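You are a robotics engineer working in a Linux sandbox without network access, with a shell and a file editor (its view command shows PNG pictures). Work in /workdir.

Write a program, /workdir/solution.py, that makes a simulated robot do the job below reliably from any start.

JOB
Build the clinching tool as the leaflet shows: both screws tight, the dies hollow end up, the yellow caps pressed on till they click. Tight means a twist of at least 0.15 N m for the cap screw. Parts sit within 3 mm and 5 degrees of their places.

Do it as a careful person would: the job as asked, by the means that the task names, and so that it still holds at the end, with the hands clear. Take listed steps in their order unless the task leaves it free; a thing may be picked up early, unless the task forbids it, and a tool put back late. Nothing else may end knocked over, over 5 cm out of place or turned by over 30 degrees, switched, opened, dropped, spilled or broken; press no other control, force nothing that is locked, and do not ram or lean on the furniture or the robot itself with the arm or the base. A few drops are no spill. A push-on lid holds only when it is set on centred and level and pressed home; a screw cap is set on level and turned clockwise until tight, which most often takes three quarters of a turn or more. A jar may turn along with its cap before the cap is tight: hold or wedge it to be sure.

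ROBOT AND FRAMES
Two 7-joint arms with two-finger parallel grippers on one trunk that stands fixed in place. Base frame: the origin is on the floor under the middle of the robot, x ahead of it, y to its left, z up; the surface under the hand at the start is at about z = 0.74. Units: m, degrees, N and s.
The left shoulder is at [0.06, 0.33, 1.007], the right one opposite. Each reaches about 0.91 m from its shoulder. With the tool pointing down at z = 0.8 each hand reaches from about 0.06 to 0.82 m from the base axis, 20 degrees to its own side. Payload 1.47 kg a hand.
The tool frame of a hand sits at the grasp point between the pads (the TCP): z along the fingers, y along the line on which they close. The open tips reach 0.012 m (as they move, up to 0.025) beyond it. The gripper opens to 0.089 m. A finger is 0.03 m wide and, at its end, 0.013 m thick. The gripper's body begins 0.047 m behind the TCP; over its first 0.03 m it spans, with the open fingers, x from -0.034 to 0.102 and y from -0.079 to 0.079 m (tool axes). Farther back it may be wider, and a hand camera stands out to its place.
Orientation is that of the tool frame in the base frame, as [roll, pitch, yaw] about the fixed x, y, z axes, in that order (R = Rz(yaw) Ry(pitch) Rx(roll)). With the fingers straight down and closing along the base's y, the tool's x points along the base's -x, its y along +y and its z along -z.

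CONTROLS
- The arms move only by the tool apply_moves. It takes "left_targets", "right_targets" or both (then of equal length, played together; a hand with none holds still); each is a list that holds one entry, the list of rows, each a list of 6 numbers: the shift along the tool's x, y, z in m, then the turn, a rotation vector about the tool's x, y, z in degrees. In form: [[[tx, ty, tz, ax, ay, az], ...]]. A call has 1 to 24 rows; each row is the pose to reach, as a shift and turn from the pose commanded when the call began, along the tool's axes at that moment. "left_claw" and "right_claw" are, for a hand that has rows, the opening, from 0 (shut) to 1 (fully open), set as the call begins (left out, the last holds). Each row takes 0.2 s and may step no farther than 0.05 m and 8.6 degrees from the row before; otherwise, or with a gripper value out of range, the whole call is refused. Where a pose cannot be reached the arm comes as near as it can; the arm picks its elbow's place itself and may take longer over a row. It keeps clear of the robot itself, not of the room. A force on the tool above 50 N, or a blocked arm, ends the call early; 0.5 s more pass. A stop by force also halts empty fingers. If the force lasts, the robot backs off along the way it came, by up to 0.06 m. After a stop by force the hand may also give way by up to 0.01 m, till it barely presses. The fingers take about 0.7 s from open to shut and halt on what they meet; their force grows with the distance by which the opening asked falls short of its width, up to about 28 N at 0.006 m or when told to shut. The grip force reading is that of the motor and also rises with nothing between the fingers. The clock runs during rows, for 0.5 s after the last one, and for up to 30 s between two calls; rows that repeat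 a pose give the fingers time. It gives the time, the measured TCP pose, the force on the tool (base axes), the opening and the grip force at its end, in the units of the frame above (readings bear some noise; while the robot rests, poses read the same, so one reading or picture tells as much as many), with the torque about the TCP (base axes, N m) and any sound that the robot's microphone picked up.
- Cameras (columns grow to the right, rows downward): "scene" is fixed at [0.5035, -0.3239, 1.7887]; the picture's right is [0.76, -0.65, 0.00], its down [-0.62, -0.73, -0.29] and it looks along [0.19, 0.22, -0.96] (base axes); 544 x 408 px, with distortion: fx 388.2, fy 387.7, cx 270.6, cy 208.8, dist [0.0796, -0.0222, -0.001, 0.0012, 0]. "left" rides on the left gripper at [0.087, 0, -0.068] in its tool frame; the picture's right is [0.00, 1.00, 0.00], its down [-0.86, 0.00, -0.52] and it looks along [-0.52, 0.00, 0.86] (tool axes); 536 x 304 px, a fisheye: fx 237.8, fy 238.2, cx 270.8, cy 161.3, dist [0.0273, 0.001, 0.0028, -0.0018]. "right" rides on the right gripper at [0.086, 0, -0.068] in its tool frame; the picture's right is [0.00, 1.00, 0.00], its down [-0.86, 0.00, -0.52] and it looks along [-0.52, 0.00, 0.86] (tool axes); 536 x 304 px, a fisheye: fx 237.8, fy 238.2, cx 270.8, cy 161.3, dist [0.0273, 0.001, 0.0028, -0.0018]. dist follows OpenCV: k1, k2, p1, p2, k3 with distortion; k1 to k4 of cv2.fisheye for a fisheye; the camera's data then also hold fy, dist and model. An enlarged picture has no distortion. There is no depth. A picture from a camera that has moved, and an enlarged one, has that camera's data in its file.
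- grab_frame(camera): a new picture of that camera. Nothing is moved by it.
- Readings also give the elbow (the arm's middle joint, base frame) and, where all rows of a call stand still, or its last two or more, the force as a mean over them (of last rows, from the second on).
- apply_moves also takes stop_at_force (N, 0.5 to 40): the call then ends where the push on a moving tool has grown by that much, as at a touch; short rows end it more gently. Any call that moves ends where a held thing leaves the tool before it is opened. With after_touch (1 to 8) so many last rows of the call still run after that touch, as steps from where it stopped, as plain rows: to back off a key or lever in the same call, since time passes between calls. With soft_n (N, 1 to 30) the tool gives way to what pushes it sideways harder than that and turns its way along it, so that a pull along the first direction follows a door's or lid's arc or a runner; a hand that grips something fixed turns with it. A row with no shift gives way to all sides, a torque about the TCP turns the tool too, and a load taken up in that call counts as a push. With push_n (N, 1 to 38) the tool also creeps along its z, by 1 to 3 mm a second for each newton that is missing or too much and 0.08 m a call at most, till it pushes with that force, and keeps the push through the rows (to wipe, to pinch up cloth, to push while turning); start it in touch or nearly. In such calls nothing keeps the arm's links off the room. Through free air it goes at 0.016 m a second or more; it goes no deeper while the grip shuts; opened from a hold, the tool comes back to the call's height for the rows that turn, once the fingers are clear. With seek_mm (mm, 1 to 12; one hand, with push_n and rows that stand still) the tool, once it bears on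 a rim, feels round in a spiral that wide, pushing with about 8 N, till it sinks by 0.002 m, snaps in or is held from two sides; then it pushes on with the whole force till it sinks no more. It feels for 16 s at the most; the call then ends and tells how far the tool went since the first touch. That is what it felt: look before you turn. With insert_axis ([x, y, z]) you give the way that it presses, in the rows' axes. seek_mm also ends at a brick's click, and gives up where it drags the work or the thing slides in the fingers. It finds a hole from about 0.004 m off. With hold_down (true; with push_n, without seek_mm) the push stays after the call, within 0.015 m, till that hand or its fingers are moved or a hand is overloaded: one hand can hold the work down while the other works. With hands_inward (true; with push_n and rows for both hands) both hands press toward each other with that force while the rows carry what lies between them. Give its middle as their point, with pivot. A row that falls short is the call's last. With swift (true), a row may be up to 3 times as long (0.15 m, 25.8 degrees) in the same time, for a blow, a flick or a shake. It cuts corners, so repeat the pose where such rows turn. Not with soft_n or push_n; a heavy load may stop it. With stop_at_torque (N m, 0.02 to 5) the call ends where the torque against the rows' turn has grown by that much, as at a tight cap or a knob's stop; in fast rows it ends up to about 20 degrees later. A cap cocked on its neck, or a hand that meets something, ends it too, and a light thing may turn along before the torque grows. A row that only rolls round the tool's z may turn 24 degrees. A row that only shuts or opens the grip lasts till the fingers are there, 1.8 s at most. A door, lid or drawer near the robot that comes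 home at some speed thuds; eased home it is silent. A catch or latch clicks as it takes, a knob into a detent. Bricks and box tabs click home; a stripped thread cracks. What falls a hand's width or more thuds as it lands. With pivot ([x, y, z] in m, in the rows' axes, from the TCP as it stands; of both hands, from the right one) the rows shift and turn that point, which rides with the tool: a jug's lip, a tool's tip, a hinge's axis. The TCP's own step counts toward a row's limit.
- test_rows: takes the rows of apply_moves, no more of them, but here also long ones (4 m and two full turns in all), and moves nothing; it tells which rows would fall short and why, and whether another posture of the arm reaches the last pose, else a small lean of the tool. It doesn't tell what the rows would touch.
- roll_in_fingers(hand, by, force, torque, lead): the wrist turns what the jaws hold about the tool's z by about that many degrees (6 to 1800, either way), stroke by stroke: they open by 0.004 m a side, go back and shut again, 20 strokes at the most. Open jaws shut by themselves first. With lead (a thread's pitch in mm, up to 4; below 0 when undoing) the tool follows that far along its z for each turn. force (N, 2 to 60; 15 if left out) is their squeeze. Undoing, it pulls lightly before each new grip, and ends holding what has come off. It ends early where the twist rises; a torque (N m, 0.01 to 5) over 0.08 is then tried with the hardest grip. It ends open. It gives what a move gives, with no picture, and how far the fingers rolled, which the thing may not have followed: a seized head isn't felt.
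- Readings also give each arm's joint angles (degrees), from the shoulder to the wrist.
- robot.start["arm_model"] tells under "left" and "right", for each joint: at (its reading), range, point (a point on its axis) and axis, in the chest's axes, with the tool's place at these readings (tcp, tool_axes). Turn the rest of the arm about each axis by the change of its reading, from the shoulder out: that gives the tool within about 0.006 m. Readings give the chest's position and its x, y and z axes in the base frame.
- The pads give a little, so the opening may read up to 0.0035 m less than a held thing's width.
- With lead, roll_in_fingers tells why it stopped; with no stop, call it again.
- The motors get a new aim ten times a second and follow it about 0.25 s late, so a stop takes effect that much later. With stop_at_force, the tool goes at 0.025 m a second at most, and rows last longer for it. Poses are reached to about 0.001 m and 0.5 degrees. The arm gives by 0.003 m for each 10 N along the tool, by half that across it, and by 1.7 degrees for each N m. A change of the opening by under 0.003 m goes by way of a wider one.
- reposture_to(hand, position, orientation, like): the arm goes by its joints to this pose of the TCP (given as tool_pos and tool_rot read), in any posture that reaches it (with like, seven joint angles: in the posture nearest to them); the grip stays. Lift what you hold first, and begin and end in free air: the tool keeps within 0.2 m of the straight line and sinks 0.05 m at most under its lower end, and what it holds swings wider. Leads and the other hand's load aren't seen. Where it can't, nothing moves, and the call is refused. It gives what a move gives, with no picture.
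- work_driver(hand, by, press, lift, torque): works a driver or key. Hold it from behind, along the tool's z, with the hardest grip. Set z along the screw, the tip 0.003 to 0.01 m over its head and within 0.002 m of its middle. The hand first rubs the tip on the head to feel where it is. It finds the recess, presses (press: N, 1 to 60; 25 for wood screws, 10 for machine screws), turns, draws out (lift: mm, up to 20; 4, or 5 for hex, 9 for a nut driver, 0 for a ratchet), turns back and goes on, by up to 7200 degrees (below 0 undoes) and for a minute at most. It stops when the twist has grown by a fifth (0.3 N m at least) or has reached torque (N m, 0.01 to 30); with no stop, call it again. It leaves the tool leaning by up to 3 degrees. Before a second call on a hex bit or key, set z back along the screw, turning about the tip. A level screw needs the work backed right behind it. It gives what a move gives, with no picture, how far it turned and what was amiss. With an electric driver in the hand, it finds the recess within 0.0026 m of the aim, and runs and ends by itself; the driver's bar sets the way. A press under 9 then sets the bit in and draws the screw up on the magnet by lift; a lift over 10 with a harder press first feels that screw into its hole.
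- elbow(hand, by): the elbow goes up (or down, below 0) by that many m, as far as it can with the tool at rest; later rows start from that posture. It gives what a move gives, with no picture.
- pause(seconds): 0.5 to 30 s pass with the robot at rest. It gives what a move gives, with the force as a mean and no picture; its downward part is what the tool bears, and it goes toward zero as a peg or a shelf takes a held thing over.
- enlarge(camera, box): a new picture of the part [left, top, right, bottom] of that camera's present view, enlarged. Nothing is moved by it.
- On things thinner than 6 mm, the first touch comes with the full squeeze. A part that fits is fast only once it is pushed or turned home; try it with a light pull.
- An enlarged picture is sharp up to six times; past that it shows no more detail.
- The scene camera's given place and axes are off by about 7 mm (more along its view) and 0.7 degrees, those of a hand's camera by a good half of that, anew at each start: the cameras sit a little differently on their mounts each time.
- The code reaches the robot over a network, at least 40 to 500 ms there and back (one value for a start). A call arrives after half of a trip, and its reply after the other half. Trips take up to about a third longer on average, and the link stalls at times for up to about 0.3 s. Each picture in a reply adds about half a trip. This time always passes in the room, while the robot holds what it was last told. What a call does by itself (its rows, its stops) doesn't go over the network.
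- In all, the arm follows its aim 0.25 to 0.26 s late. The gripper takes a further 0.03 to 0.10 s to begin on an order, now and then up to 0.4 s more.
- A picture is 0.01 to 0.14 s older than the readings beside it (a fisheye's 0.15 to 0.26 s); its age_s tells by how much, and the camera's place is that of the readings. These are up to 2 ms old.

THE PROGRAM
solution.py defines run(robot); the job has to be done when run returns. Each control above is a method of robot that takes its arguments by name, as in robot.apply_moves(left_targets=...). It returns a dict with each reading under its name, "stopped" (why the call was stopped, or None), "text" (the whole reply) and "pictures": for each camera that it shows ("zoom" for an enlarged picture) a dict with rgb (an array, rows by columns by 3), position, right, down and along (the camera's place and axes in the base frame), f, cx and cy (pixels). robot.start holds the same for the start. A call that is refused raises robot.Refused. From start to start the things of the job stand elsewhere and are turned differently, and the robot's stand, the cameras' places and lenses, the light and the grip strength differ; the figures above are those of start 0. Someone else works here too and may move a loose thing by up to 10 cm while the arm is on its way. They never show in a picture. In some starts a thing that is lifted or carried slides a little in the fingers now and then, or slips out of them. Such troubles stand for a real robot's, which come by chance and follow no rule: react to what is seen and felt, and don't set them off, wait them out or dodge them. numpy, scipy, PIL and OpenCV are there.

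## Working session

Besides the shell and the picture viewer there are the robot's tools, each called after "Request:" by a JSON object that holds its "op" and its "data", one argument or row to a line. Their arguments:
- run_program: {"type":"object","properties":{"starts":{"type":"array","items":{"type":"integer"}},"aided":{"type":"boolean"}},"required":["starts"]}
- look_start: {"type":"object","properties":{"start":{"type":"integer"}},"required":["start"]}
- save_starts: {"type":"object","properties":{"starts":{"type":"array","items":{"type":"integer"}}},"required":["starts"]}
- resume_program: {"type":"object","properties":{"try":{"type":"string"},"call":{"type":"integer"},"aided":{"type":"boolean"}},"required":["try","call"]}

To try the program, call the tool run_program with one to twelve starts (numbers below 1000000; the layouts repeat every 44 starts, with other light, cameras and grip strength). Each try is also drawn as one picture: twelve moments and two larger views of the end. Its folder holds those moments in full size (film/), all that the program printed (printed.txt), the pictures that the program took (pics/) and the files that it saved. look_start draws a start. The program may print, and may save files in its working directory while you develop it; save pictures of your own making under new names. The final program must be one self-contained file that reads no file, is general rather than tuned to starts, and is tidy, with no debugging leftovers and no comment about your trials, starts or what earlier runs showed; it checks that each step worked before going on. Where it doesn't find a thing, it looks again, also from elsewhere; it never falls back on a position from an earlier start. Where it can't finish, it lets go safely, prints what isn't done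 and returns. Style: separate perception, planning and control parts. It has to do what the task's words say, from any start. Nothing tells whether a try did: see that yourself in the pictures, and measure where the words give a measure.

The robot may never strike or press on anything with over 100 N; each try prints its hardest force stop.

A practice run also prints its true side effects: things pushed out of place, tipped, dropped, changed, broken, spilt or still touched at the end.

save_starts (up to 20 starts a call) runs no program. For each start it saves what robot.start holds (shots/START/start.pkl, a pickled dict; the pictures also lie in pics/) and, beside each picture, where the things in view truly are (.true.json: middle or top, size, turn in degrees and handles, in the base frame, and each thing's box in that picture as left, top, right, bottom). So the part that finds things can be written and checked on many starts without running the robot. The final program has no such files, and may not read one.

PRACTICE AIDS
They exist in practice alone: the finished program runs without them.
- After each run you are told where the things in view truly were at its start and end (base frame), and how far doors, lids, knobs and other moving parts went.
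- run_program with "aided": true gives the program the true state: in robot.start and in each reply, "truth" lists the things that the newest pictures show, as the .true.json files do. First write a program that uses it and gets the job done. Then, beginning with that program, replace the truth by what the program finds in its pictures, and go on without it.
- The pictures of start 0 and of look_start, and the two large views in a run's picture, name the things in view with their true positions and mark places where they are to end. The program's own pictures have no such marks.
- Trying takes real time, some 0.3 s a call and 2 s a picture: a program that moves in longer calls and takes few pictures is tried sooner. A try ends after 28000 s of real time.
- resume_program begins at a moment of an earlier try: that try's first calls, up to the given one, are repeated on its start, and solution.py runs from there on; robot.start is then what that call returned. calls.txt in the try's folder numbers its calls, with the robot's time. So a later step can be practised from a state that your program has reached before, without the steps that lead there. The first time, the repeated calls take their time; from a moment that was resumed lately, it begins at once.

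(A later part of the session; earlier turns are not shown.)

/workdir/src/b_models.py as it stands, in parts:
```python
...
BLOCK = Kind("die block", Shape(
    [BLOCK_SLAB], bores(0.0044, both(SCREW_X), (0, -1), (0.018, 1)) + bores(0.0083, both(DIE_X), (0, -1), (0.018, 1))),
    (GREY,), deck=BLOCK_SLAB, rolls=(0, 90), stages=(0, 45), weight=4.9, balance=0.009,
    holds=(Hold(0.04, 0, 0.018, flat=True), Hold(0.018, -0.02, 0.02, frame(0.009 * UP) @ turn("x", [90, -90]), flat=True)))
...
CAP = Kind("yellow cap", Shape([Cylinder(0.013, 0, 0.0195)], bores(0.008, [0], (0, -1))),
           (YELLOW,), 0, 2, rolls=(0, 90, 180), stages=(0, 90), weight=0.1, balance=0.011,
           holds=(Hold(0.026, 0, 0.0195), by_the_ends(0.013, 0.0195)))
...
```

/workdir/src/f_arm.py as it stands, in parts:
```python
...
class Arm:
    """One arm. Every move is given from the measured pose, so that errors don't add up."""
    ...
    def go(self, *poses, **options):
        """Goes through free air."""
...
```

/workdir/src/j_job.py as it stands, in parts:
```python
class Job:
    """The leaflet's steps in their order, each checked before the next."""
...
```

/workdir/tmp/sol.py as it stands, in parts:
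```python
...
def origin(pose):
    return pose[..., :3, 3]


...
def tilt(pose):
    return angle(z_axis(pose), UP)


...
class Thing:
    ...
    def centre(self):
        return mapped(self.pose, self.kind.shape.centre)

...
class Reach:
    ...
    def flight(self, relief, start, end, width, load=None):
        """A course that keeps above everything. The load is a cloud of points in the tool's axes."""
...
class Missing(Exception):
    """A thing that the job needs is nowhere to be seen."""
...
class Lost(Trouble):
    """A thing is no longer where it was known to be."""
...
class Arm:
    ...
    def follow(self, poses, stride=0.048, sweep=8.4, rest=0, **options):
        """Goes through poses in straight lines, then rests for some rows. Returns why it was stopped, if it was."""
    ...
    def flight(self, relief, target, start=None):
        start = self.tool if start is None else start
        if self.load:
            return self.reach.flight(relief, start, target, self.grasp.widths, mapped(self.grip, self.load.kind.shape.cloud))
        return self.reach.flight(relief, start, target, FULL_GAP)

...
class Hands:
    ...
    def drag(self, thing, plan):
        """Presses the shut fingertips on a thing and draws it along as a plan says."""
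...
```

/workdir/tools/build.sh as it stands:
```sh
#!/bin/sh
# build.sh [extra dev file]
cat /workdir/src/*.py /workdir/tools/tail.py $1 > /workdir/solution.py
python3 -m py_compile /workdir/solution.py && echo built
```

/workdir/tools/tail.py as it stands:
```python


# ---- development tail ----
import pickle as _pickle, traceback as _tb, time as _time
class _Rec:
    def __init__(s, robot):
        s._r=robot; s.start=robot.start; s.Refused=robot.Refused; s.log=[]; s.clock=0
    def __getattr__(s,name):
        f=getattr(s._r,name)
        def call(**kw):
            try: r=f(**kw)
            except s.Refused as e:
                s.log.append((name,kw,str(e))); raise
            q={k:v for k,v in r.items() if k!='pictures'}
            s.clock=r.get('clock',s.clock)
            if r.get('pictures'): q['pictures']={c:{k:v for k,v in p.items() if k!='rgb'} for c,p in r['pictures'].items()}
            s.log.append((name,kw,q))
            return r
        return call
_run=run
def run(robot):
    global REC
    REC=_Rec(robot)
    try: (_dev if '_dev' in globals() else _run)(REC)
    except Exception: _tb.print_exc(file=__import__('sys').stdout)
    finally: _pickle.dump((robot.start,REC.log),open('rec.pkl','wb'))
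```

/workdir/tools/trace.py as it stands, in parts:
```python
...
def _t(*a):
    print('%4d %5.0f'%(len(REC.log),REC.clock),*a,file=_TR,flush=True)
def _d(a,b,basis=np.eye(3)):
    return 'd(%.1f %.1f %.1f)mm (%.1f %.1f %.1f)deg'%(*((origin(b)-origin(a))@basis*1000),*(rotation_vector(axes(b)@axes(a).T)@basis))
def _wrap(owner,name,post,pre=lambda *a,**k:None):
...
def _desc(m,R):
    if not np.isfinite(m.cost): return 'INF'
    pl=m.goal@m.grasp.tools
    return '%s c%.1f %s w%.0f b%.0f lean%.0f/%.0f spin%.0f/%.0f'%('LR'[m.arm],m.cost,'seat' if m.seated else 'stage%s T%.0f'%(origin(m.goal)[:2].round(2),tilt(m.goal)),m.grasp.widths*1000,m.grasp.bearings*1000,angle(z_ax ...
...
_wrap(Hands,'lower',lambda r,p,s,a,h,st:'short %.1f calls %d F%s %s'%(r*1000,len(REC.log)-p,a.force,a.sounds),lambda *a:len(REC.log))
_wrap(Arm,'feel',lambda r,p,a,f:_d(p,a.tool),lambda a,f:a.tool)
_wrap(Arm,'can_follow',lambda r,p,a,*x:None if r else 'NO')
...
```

```bash
cd /workdir; cat >> tools/trace.py <<'E'
_wrap(_G,'plan_drag',lambda r,p,R,b,t:t.kind.name+' '+_desc(r,R)+('' if r.goal is None else ' '+_d(t.pose,r.goal)))
_wrap(_G,'find_obstacle',lambda r,p,R,b,t,*a:r.kind.name+(' itself' if r is t else ''))
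E
cat > tools/drops.py <<'E'


# ---- development: lets go of loads on purpose ----
_P,_PER_TASK,_DRAG=0.55,1,True
_rng=np.random.default_rng(int(_time.time()*1000)%2**31); _count={}; _JOB=[None]; _todrag=set(); _dragged=set()
_fly=Arm.fly
def _dropping(arm,relief,target,**o):
    name=_JOB[0].tasks[0][0]
    if arm.load and _count.get(name,0)<_PER_TASK and np.linalg.norm(origin(target)-origin(arm.tool))>0.1 and _rng.random()<_P:
        _count[name]=_count.get(name,0)+1
        path=arm.flight(relief,target); k=int(np.clip(_rng.uniform(0,1.1)*len(path),1,len(path)-1))
        arm.go(path[0],*path[:k],**o)
        t,arm.load=arm.load,None
        arm.follow(path[k:min(k+2,len(path)-1)] if k<len(path)-1 else [arm.tool],gap=arm.gap+0.012,rest=3,**o)
        _t('DROP',t.kind.name,t.centre.round(3),'at %d/%d'%(k,len(path)))
        if _DRAG and t.kind not in _dragged and _rng.random()<0.5: _todrag.add(t.kind)
        raise Lost(t,'was let go on purpose')
    return _fly(arm,relief,target,**o)
Arm.fly=_dropping
_take=Job.take
def _taking(s,thing,*a):
    if thing.kind in _todrag and (tilt(thing.pose)>20 or thing.kind in (BLOCK,CAP)):
        _todrag.discard(thing.kind); _dragged.add(thing.kind); _t('FORCED DRAG',thing.kind.name,thing.centre.round(4),'T%.0f'%tilt(thing.pose))
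        return s.hands.drag(thing,partial(plan_drag,s.reaches,s.bench,thing))
    return _take(s,thing,*a)
Job.take=_taking
_init=Job.__init__
def _initing(s,robot): _init(s,robot); _JOB[0]=s
Job.__init__=_initing
_rec=Job.recover; _n={}
def _recovering(s,tr):
    _n[s.tasks[0][0]]=_n.get(s.tasks[0][0],0)+1
    if _n[s.tasks[0][0]]>5 or REC.clock>4200: raise Missing('dev: too many tries')
    return _rec(s,tr)
Job.recover=_recovering
E
tools/build.sh "tools/trace.py tools/drops.py"
```

```text
built
```

Request:
{"op": "run_program", "data": {
  "starts": [3,4,5,8],
  "aided": true
}}

```text
start 3: the program ran to its end; ended at 1229 s after 610 calls; force stops 0; side effects: none; picture: runs/022_start3/film.png
truly, at the start (base frame, m): die block middle [0.715, 0.24, 0.749], turned -83.0 degrees; clinch die middle [0.477, 0.375, 0.755], turned -169.0 degrees; guide pillar middle [0.647, 0.542, 0.792], turned 141.0 degrees; die spring middle [0.433, -0.194, 0.762], turned 114.0 degrees; clinch die middle [0.498, 0.246, 0.755], turned -124.0 degrees; guide pillar middle [0.373, 0.29, 0.792], turned -133.0 degrees; die spring middle [0.712, -0.136, 0.762], turned 91.0 degrees; punch plate middle [0.59, -0.134, 0.782], turned 90.0 degrees; cap screw middle [0.337, 0.085, 0.756], turned 8.0 degrees; stop cap middle [0.747, 0.095, 0.75], turned 11.0 degrees; cap screw middle [0.642, -0.015, 0.756], turned 107.0 degrees; stop cap middle [0.41, -0.131, 0.75], turned -20.0 degrees; t-handle hex key middle [0.49, -0.332, 0.811], turned -90.0 degrees
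truly, at the end (base frame, m): die block middle [0.52, 0.049, 0.774], turned -90.0 degrees; clinch die middle [0.477, 0.375, 0.755], turned -169.0 degrees; guide pillar middle [0.647, 0.542, 0.792], turned 141.0 degrees; die spring middle [0.433, -0.194, 0.762], turned 114.0 degrees; clinch die middle [0.498, 0.246, 0.755], turned -124.0 degrees; guide pillar middle [0.373, 0.29, 0.792], turned -133.0 degrees; die spring middle [0.712, -0.136, 0.762], turned 91.0 degrees; punch plate middle [0.611, -0.44, 0.766], turned 90.0 degrees; cap screw middle [0.52, 0.09, 0.775], turned -54.0 degrees; stop cap middle [0.747, 0.095, 0.75], turned 11.0 degrees; cap screw middle [0.52, 0.01, 0.775], turned 56.0 degrees; stop cap middle [0.41, -0.131, 0.75], turned -20.0 degrees; t-handle hex key middle [0.429, -0.464, 0.749], turned 180.0 degrees
Trying to fit cap screw 1 of 2: the cap screw was let go on purpose.
Trying to tighten the screws: the hex key was let go on purpose.
Trying to tighten the screws: the hex key is not where it was.
Trying to tighten the screws: the hex key is not where it was.
Trying to tighten the screws: the hex key is not where it was.
Trying to tighten the screws: the hex key could not be gripped.
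Trying to tighten the screws: the hex key is not where it was.
Stopped: dev: too many tries. Not done: tighten the screws, put the key back, fit die 1 of 2, fit die 2 of 2, fit pillar 1 of 2, fit pillar 2 of 2, fit spring 1 of 2, fit spring 2 of 2, fit punch plate 1 of 1, fit yellow cap 1 of 2, fit yellow cap 2 of 2, check the finished tool.

start 4: the program ran to its end; ended at 671 s after 339 calls; force stops 0; side effects: none; picture: runs/022_start4/film.png
truly, at the start (base frame, m): die block middle [0.548, 0.336, 0.749], turned -125.0 degrees; clinch die middle [0.453, 0.219, 0.755], turned 119.0 degrees; guide pillar middle [0.711, 0.126, 0.792], turned 140.0 degrees; die spring middle [0.434, -0.022, 0.762], turned -83.0 degrees; clinch die middle [0.622, 0.581, 0.755], turned -19.0 degrees; guide pillar middle [0.634, 0.532, 0.792], turned -53.0 degrees; die spring middle [0.613, -0.303, 0.762], turned -118.0 degrees; punch plate middle [0.596, -0.044, 0.775], turned 53.0 degrees; cap screw middle [0.737, 0.368, 0.756], turned 131.0 degrees; stop cap middle [0.446, 0.084, 0.75], turned -146.0 degrees; cap screw middle [0.604, 0.454, 0.756], turned 103.0 degrees; stop cap middle [0.73, 0.008, 0.75], turned -142.0 degrees; t-handle hex key middle [0.54, -0.282, 0.811], turned -90.0 degrees
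truly, at the end (base frame, m): die block middle [0.57, 0.099, 0.774], turned 90.0 degrees; clinch die middle [0.453, 0.219, 0.755], turned 119.0 degrees; guide pillar middle [0.711, 0.126, 0.792], turned 140.0 degrees; die spring middle [0.434, -0.022, 0.762], turned -83.0 degrees; clinch die middle [0.622, 0.581, 0.755], turned -19.0 degrees; guide pillar middle [0.634, 0.532, 0.792], turned -53.0 degrees; die spring middle [0.613, -0.303, 0.762], turned -118.0 degrees; punch plate middle [0.489, 0.54, 0.766], turned 135.0 degrees; cap screw middle [0.57, 0.06, 0.78], turned 130.0 degrees; stop cap middle [0.446, 0.084, 0.75], turned -146.0 degrees; cap screw middle [0.57, 0.147, 0.799], turned -108.0 degrees; stop cap middle [0.73, 0.008, 0.75], turned -142.0 degrees; t-handle hex key middle [0.54, -0.282, 0.811], turned -90.0 degrees
Trying to fit die block 1 of 1: the die block was let go on purpose.
Trying to fit cap screw 1 of 2: the cap screw was let go on purpose.
Trying to fit cap screw 2 of 2: the cap screw was let go on purpose.
Traceback (most recent call last):
  File "solution.py", line 2296, in run
    try: (_dev if '_dev' in globals() else _run)(REC)
         ~~~~~~~~~~~~~~~~~~~~~~~~~~~~~~~~~~~~~~~^^^^^
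  File "solution.py", line 2267, in run
    job.do()
    ~~~~~~^^
  File "solution.py", line 2097, in do
    task()
    ~~~~^^
  File "solution.py", line 2205, in fit
    part = fallen_in[0] if fallen_in else self.put_in(step, seat)
                                          ~~~~~~~~~~~^^^^^^^^^^^^
  File "solution.py", line 2213, in put_in
    self.hands.insert(arm, goal, step)
    ~~~~~~~~~~~~~~~~~^^^^^^^^^^^^^^^^^
  File "solution.py", line 1969, in insert
    arm.feel(4, 3 * attempt)
    ~~~~~~~~^^^^^^^^^^^^^^^^
  File "solution.py", line 2310, in g
    p=pre(*a,**k); t0=_time.process_time()
TypeError: <lambda>() takes 2 positional arguments but 3 were given

start 5: the program ran to its end; ended at 1383 s after 670 calls; force stops 0; side effects: none; picture: runs/022_start5/film.png
truly, at the start (base frame, m): die block middle [0.387, 0.239, 0.749], turned 13.0 degrees; clinch die middle [0.262, 0.337, 0.755], turned -39.0 degrees; guide pillar middle [0.566, 0.091, 0.792], turned 91.0 degrees; die spring middle [0.597, -0.121, 0.762], turned 171.0 degrees; clinch die middle [0.326, 0.393, 0.755], turned -76.0 degrees; guide pillar middle [0.54, 0.01, 0.792], turned 158.0 degrees; die spring middle [0.412, -0.212, 0.762], turned -44.0 degrees; punch plate middle [0.287, -0.266, 0.77], turned 64.0 degrees; cap screw middle [0.585, 0.028, 0.756], turned -89.0 degrees; stop cap middle [0.268, -0.027, 0.75], turned -157.0 degrees; cap screw middle [0.255, 0.304, 0.756], turned 86.0 degrees; stop cap middle [0.576, -0.062, 0.75], turned -46.0 degrees; t-handle hex key middle [0.39, -0.382, 0.811], turned -90.0 degrees; leaflet middle [0.758, 0.11, 0.873], turned -81.0 degrees
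truly, at the end (base frame, m): die block middle [0.42, 0.0, 0.774], turned -90.0 degrees; clinch die middle [0.262, 0.337, 0.755], turned -39.0 degrees; guide pillar middle [0.566, 0.091, 0.792], turned 91.0 degrees; die spring middle [0.597, -0.121, 0.762], turned 171.0 degrees; clinch die middle [0.326, 0.393, 0.755], turned -76.0 degrees; guide pillar middle [0.54, 0.01, 0.792], turned 158.0 degrees; die spring middle [0.412, -0.212, 0.762], turned -44.0 degrees; punch plate middle [0.287, -0.266, 0.77], turned 64.0 degrees; cap screw middle [0.42, -0.04, 0.775], turned 39.0 degrees; stop cap middle [0.268, -0.027, 0.75], turned -157.0 degrees; cap screw middle [0.42, 0.04, 0.775], turned -8.0 degrees; stop cap middle [0.576, -0.062, 0.75], turned -46.0 degrees
Trying to fit die block 1 of 1: the die block was let go on purpose.
Trying to fit cap screw 1 of 2: the cap screw was let go on purpose.
Trying to fit cap screw 2 of 2: the cap screw was let go on purpose.
Trying to put the key back: the hex key was let go on purpose.
Trying to put the key back: the hex key could not be gripped.
Trying to put the key back: the hex key could not be gripped.
Trying to put the key back: the hex key could not be gripped.
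Trying to put the key back: the hex key could not be gripped.
Trying to put the key back: the hex key could not be gripped.
Stopped: dev: too many tries. Not done: put the key back, fit die 1 of 2, fit die 2 of 2, fit pillar 1 of 2, fit pillar 2 of 2, fit spring 1 of 2, fit spring 2 of 2, fit punch plate 1 of 1, fit yellow cap 1 of 2, fit yellow cap 2 of 2, check the finished tool.

start 8: the program ran to its end; ended at 1821 s after 921 calls; force stops 1, the hardest at 50 N; side effects: none; picture: runs/022_start8/film.png
truly, at the start (base frame, m): die block middle [0.415, 0.485, 0.749], turned 3.0 degrees; clinch die middle [0.301, 0.172, 0.755], turned -120.0 degrees; guide pillar middle [0.466, 0.236, 0.792], turned -93.0 degrees; die spring middle [0.756, -0.168, 0.762], turned -3.0 degrees; clinch die middle [0.446, 0.317, 0.755], turned -82.0 degrees; guide pillar middle [0.668, 0.479, 0.792], turned 92.0 degrees; die spring middle [0.343, 0.086, 0.762], turned -164.0 degrees; punch plate middle [0.535, -0.084, 0.782], turned -95.0 degrees; cap screw middle [0.635, 0.26, 0.756], turned -180.0 degrees; stop cap middle [0.725, -0.111, 0.75], turned -107.0 degrees; cap screw middle [0.652, 0.366, 0.756], turned -150.0 degrees; stop cap middle [0.307, -0.158, 0.75], turned 10.0 degrees; t-handle hex key middle [0.44, -0.332, 0.811], turned -90.0 degrees; leaflet middle [0.815, 0.143, 0.873], turned -98.0 degrees
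truly, at the end (base frame, m): die block middle [0.47, 0.05, 0.774], turned -90.0 degrees; clinch die middle [0.47, 0.036, 0.78], turned -88.0 degrees; guide pillar middle [0.47, -0.034, 0.797], turned -114.0 degrees; die spring middle [0.471, 0.134, 0.792], turned 166.0 degrees; clinch die middle [0.47, 0.064, 0.78], turned 95.0 degrees; guide pillar middle [0.47, 0.134, 0.797], turned 78.0 degrees; die spring middle [0.471, -0.035, 0.792], turned 170.0 degrees; punch plate middle [0.471, 0.05, 0.83], turned -90.0 degrees; cap screw middle [0.47, 0.01, 0.775], turned 135.0 degrees; stop cap middle [0.47, 0.134, 0.844], turned 127.0 degrees; cap screw middle [0.47, 0.09, 0.775], turned 103.0 degrees; stop cap middle [0.47, -0.034, 0.844], turned 46.0 degrees; leaflet middle [0.815, 0.144, 0.873], turned -98.0 degrees; t-handle hex key middle [0.44, -0.331, 0.811], turned -90.0 degrees
Trying to fit die block 1 of 1: the punch plate was let go on purpose.
Trying to fit cap screw 1 of 2: the cap screw was let go on purpose.
Trying to fit pillar 2 of 2: the pillar was let go on purpose.
Trying to fit spring 1 of 2: the spring was let go on purpose.
Trying to fit spring 2 of 2: the spring was let go on purpose.
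Trying to fit yellow cap 1 of 2: the yellow cap was let go on purpose.
The clinching tool is built.
Traceback (most recent call last):
  File "solution.py", line 2296, in run
    try: (_dev if '_dev' in globals() else _run)(REC)
         ~~~~~~~~~~~~~~~~~~~~~~~~~~~~~~~~~~~~~~~^^^^^
  File "solution.py", line 2272, in run
    job.withdraw()
    ~~~~~~~~~~~~^^
  File "solution.py", line 2133, in withdraw
    self.eyes.park(arm)
    ~~~~~~~~~~~~~~^^^^^
  File "solution.py", line 1709, in park
    arm.fly(Relief(self.bench.things if self.bench else []), home, gap=FULL_GAP)
    ~~~~~~~^^^^^^^^^^^^^^^^^^^^^^^^^^^^^^^^^^^^^^^^^^^^^^^^^^^^^^^^^^^^^^^^^^^^^
  File "solution.py", line 2342, in _dropping
    name=_JOB[0].tasks[0][0]
         ~~~~~~~~~~~~~^^^
IndexError: list index out of range
```

```bash
cd /workdir; sed -i "s/_wrap(Arm,'feel',lambda r,p,a,f:_d(p,a.tool),lambda a,f:a.tool)/_wrap(Arm,'feel',lambda r,p,a,*f:_d(p,a.tool),lambda a,*f:a.tool)/" tools/trace.py; sed -i "s/name=_JOB\[0\].tasks\[0\]\[0\]/name=(_JOB[0].tasks or [['end']])[0][0]/" tools/drops.py; for s in 3 4; do echo == $s; awk '/take_stock/{p=1} p' runs/022_start$s/trace.txt | cut -c1-130; done
```

```text
== 3
  76   123 take_stock 18 things [104.7s]
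  87   170 discover hex key [ 0.4903 -0.3314  0.8076] T1 q0.73 
  99   195 discover yellow cap [ 0.4106 -0.1313  0.7497] T0 q0.90 
 108   211 discover yellow cap [0.7471 0.0947 0.7498] T0 q0.84 
 120   232 track key holder True q0.81 d(0.2 -0.5 -0.0)mm (0.0 0.0 -0.3)deg 
 120   232 plan_move punch plate R c5.9 stage[ 0.62 -0.44] T36 w22 b25 lean20/16 spin-19/14 [12.3s]
 124   250 track punch plate True q0.88 d(0.3 -0.2 -0.1)mm (0.2 0.1 0.0)deg 
 132   266 fit_in_hand q0.87 d(-1.5 -0.0 2.1)mm (-0.1 -2.7 -0.4)deg 
 138   274 track punch plate True q0.83 d(0.4 -0.2 0.0)mm (0.0 -0.0 0.1)deg 
 138   274 plan_move die block L c1.5 seat w40 b12 lean0/0 spin-75/-59 
 145   288 track die block True q0.92 d(-0.3 -0.3 0.0)mm (0.0 -0.0 -0.1)deg 
 153   302 fit_in_hand q0.90 d(-0.1 -0.3 6.1)mm (0.3 -0.5 -0.0)deg 
 155   305 fit_in_hand q0.97 d(-0.0 0.0 0.1)mm (0.1 0.0 0.0)deg 
 160   312 lower short 0.1 calls 3 F[ 0.2 -0.5 -4.6]  
 164   318 find_on_seat die block q0.96 d(-0.2 -0.7 -0.8)mm (0.2 -0.1 0.1)deg 
 164   318 plan_move cap screw R c1.8 seat w13 b7 lean0/0 spin-3/-6 
 172   336 track cap screw True q0.74 d(-0.0 -0.1 -0.0)mm (0.0 0.0 -0.0)deg 
 179   348 DROP cap screw [ 0.643 -0.015  0.775] at 1/6
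 179   348 TROUBLE the cap screw was let go on purpose
 179   348 recover done 
 192   370 find_on_seat cap screw none 
 192   370 discover cap screw [ 0.6405 -0.015   0.756 ] T0 q0.74 [3.5s]
 192   370 plan_move cap screw R c1.8 seat w13 b7 lean0/0 spin-1/-6 
 196   380 track cap screw True q0.72 d(-0.1 -0.1 0.0)mm (0.0 0.0 -0.0)deg 
 203   392 fit_in_hand q0.88 d(-0.6 0.0 -0.4)mm (0.0 -1.1 0.0)deg 
 208   400 lower short -0.4 calls 3 F[-1.28  0.74  3.3 ]  
 212   405 find_on_seat cap screw q0.84 d(-0.0 0.1 -1.1)mm (-0.0 -0.1 -0.0)deg 
 212   405 plan_move cap screw L c1.8 seat w13 b7 lean3/0 spin-4/-2 
 220   423 track cap screw True q0.68 d(-0.3 0.1 0.0)mm (1.2 -0.4 -0.0)deg 
 227   435 fit_in_hand q0.76 d(-0.7 -0.5 0.6)mm (0.4 -1.3 0.0)deg 
 231   442 lower short -0.5 calls 3 F[-1.11  1.33  4.14]  
 235   447 find_on_seat cap screw q0.75 d(0.2 0.4 -1.5)mm (-0.2 0.1 -0.0)deg 
 272   520 find_on_seat cap screw q0.65 d(-0.3 0.4 -5.2)mm (-0.1 -0.1 -0.0)deg 
 272   520 run_down calls 37 
 308   590 find_on_seat cap screw q0.68 d(-0.2 0.4 -5.6)mm (-0.2 -0.1 -0.0)deg 
 308   590 run_down calls 36 
 308   590 plan_key hex key R c-1.7 seat w18 b30 lean1/1 spin-89/-89 [6.1s]
 315   610 track hex key True q0.64 d(0.0 -0.6 0.1)mm (-0.4 -0.1 -0.1)deg 
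 325   632 DROP hex key [ 0.553 -0.121  0.877] at 19/35
 325   632 TROUBLE the hex key was let go on purpose
 325   632 recover done 
 338   654 discover hex key none [7.8s]
 352   686 discover hex key [0.5729 0.0207 0.774 ] T113 q0.55 [9.4s]
 365   720 discover hex key [0.5722 0.0206 0.7736] T112 q0.49 [6.3s]
 365   720 plan_move hex key L c13.8 stage[0.4  0.47] T87 w6 b14 lean12/13 spin25/21 
 373   748 track hex key True q0.45 d(-12.2 0.3 -55.0)mm (-1.1 -24.8 0.2)deg 
 373   748 plan_move hex key R c13.1 stage[ 0.43 -0.39] T87 w6 b19 lean3/3 spin-37/-68 
 381   769 track hex key True q0.53 d(0.7 0.0 -0.0)mm (0.0 0.0 -0.1)deg 
 390   789 fit_in_hand q0.47 d(0.0 1.0 -1.1)mm (-0.2 -1.2 -0.3)deg 
 398   800 track hex key True q0.62 d(1.2 -0.6 -0.0)mm (0.0 0.0 -0.3)deg 
 398   800 plan_move hex key R c8.1 seat w6 b5 lean47/40 spin122/0 [3.1s]
 403   812 track hex key False q0.20 d(0.0 0.0 0.0)mm (0.0 0.0 0.0)deg 
 403   812 TROUBLE the hex key is not where it was
 403   812 recover done 
 416   837 discover hex key [ 0.4299 -0.4621  0.749 ] T89 q0.45 [7.8s]
 427   863 discover hex key [ 0.4296 -0.4611  0.749 ] T91 q0.51 [5.7s]
 427   863 plan_move hex key R c7.7 seat w6 b8 lean51/40 spin121/0 
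 431   876 track hex key False q0.16 d(0.0 0.0 0.0)mm (0.0 0.0 0.0)deg 
 431   876 TROUBLE the hex key is not where it was
 431   876 recover done 
 444   901 discover hex key [ 0.4301 -0.462   0.7488] T89 q0.45 [5.2s]
 455   924 discover hex key [ 0.4297 -0.463   0.7482] T90 q0.53 [5.8s]
 455   924 plan_move hex key R c7.8 seat w6 b8 lean50/40 spin122/0 
 459   936 track hex key False q0.22 d(0.0 0.0 0.0)mm (0.0 0.0 0.0)deg 
 459   936 TROUBLE the hex key is not where it was
 459   936 recover done 
 472   961 discover hex key none [4.0s]
 487   990 discover hex key none [5.0s]
 554  1090 discover hex key [ 0.4292 -0.5201  0.8062] T180 q0.46 [15.1s]
 566  1128 discover hex key [ 0.43   -0.5198  0.8079] T179 q0.46 [6.3s]
 566  1128 plan_move hex key R c20.6 stage[ 0.43 -0.39] T87 w6 b4 lean49/43 spin-55/-94 
 571  1144 track hex key True q0.45 d(-1.2 -0.8 -1.6)mm (1.3 -0.5 0.2)deg 
 579  1159 TROUBLE the hex key could not be gripped
 579  1159 recover done 
 593  1186 discover hex key [ 0.4299 -0.4603  0.7483] T91 q0.49 [6.6s]
 603  1209 discover hex key [ 0.4298 -0.461   0.749 ] T91 q0.54 [5.1s]
 603  1209 plan_move hex key R c7.7 seat w6 b8 lean51/40 spin121/0 
 607  1221 track hex key False q0.20 d(0.0 0.0 0.0)mm (0.0 0.0 0.0)deg 
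== 4
  77   118 take_stock 18 things [112.5s]
  89   166 discover hex key [ 0.5382 -0.2831  0.8059] T2 q0.59 [9.3s]
 100   195 track key holder True q0.78 d(-0.6 0.0 -0.0)mm (-0.0 0.0 -0.2)deg 
 100   195 plan_move punch plate L c5.8 stage[0.48 0.53] T36 w22 b25 lean16/16 spin2/17 [13.1s]
 107   223 track punch plate True q0.87 d(-0.3 0.3 -0.0)mm (-0.0 -0.2 -0.0)deg 
 114   240 fit_in_hand q0.81 d(0.1 0.1 -0.1)mm (-0.3 0.6 0.3)deg 
 121   249 track punch plate True q0.79 d(-0.4 -0.3 0.0)mm (-0.0 0.0 -0.1)deg 
 121   249 plan_move die block L c1.4 seat w40 b12 lean0/0 spin54/-66 
 125   254 track die block True q0.96 d(-0.4 0.1 0.0)mm (0.0 0.0 0.0)deg 
 131   267 DROP die block [0.574 0.136 0.863] at 18/22
 131   267 TROUBLE the die block was let go on purpose
 131   267 recover done 
 143   286 find_on_seat die block none 
 143   286 discover die block [0.5705 0.141  0.7779] T6 q0.89 [7.8s]
 143   286 plan_move die block L c1.5 seat w40 b12 lean6/0 spin-53/-66 
 147   300 track die block True q0.93 d(0.1 0.3 0.1)mm (0.0 -0.4 -0.0)deg 
 154   311 fit_in_hand q0.94 d(0.1 -0.1 0.2)mm (0.0 0.3 0.1)deg 
 162   320 lower short 4.4 calls 3 F[-0.5  0.8 -5.2]  
 165   325 fit_in_hand q0.93 d(0.0 0.0 0.2)mm (0.0 0.1 -0.0)deg 
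 171   333 lower short -0.3 calls 3 F[-2.49  1.27  0.29]  
 175   337 find_on_seat die block q0.96 d(0.2 -0.1 -0.1)mm (-0.0 0.1 -0.0)deg 
 175   337 plan_move cap screw L c2.2 seat w13 b7 lean0/0 spin13/-2 
 180   345 track cap screw True q0.79 d(-0.5 0.5 -0.0)mm (0.0 0.0 -0.0)deg 
 186   355 DROP cap screw [0.737 0.369 0.779] at 1/12
 186   355 TROUBLE the cap screw was let go on purpose
 186   355 recover done 
 202   379 find_on_seat cap screw none 
 202   379 discover cap screw [0.7115 0.3657 0.7457] T83 q0.46 [20.7s]
 214   419 find_on_seat cap screw none 
 214   419 discover cap screw [0.7113 0.3661 0.745 ] T80 q0.63 [9.6s]
 214   419 plan_move cap screw INF 
 214   419 plan_move cap screw INF 
 214   419 plan_move cap screw INF 
 214   419 find_obstacle cap screw itself 
 214   419 plan_drag cap screw L c0.4 stage[0.75 0.29] T80 w0 b1000 lean10/10 spin-4/1 d(30.4 -63.1 0.0)mm (0.0 0.0 0.0)deg 
 232   468 find_on_seat cap screw none 
 232   468 discover cap screw [0.7263 0.3397 0.7452] T81 q0.60 [7.5s]
 232   468 plan_move cap screw L c16.9 stage[ 0.49 -0.14] T83 w13 b5 lean1/3 spin-35/50 
 237   484 track cap screw True q0.57 d(0.3 -0.2 0.0)mm (-0.1 -0.1 -0.1)deg 
 245   501 fit_in_hand q0.74 d(-2.3 -0.0 -0.5)mm (0.0 5.3 -0.0)deg 
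 247   503 fit_in_hand q0.76 d(0.2 0.0 -0.4)mm (-0.0 1.5 -0.1)deg 
 254   512 track cap screw True q0.49 d(2.2 -0.4 -0.0)mm (0.0 -0.0 -0.6)deg 
 254   512 plan_move cap screw L c11.4 seat w13 b3 lean53/30 spin76/-55 
 258   519 track cap screw True q0.59 d(0.4 0.3 -0.0)mm (0.0 -0.0 -0.2)deg 
 265   533 fit_in_hand q0.65 d(-0.6 -0.0 0.5)mm (-0.0 -1.6 0.0)deg 
 270   541 lower short -3.1 calls 3 F[-0.02  0.24  0.23]  
 274   545 find_on_seat cap screw q0.83 d(-0.3 -0.0 -0.5)mm (-0.0 -0.1 0.0)deg 
 274   545 plan_move cap screw L c2.3 seat w13 b7 lean0/0 spin-116/-10 
 278   552 track cap screw True q0.85 d(-0.3 0.0 -0.0)mm (0.0 0.0 0.0)deg 
 285   563 DROP cap screw [0.604 0.455 0.871] at 1/12
 285   563 TROUBLE the cap screw was let go on purpose
 285   563 recover done 
 298   582 find_on_seat cap screw none 
 298   582 discover cap screw [0.6044 0.4215 0.7457] T83 q0.48 [10.0s]
 311   613 find_on_seat cap screw none 
 311   613 discover cap screw [0.6043 0.4212 0.7457] T83 q0.57 [8.7s]
 311   613 plan_move cap screw L c12.9 seat w13 b3 lean43/40 spin31/91 [4.7s]
 316   632 track cap screw True q0.45 d(-0.2 0.1 -0.1)mm (0.0 0.0 0.0)deg 
 323   646 fit_in_hand q0.65 d(-5.6 -0.2 4.7)mm (0.1 -3.0 0.0)deg 
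 325   648 fit_in_hand q0.66 d(-0.3 0.0 0.2)mm (0.1 -0.7 -0.1)deg 
 329   654 lower short 15.5 calls 3 F[-0.1  0.3  1. ]  
 332   658 fit_in_hand q0.73 d(-0.1 -0.0 0.0)mm (0.0 -0.2 -0.0)deg 
 336   664 lower short 15.4 calls 3 F[-0.1  0.   0.4]  
```

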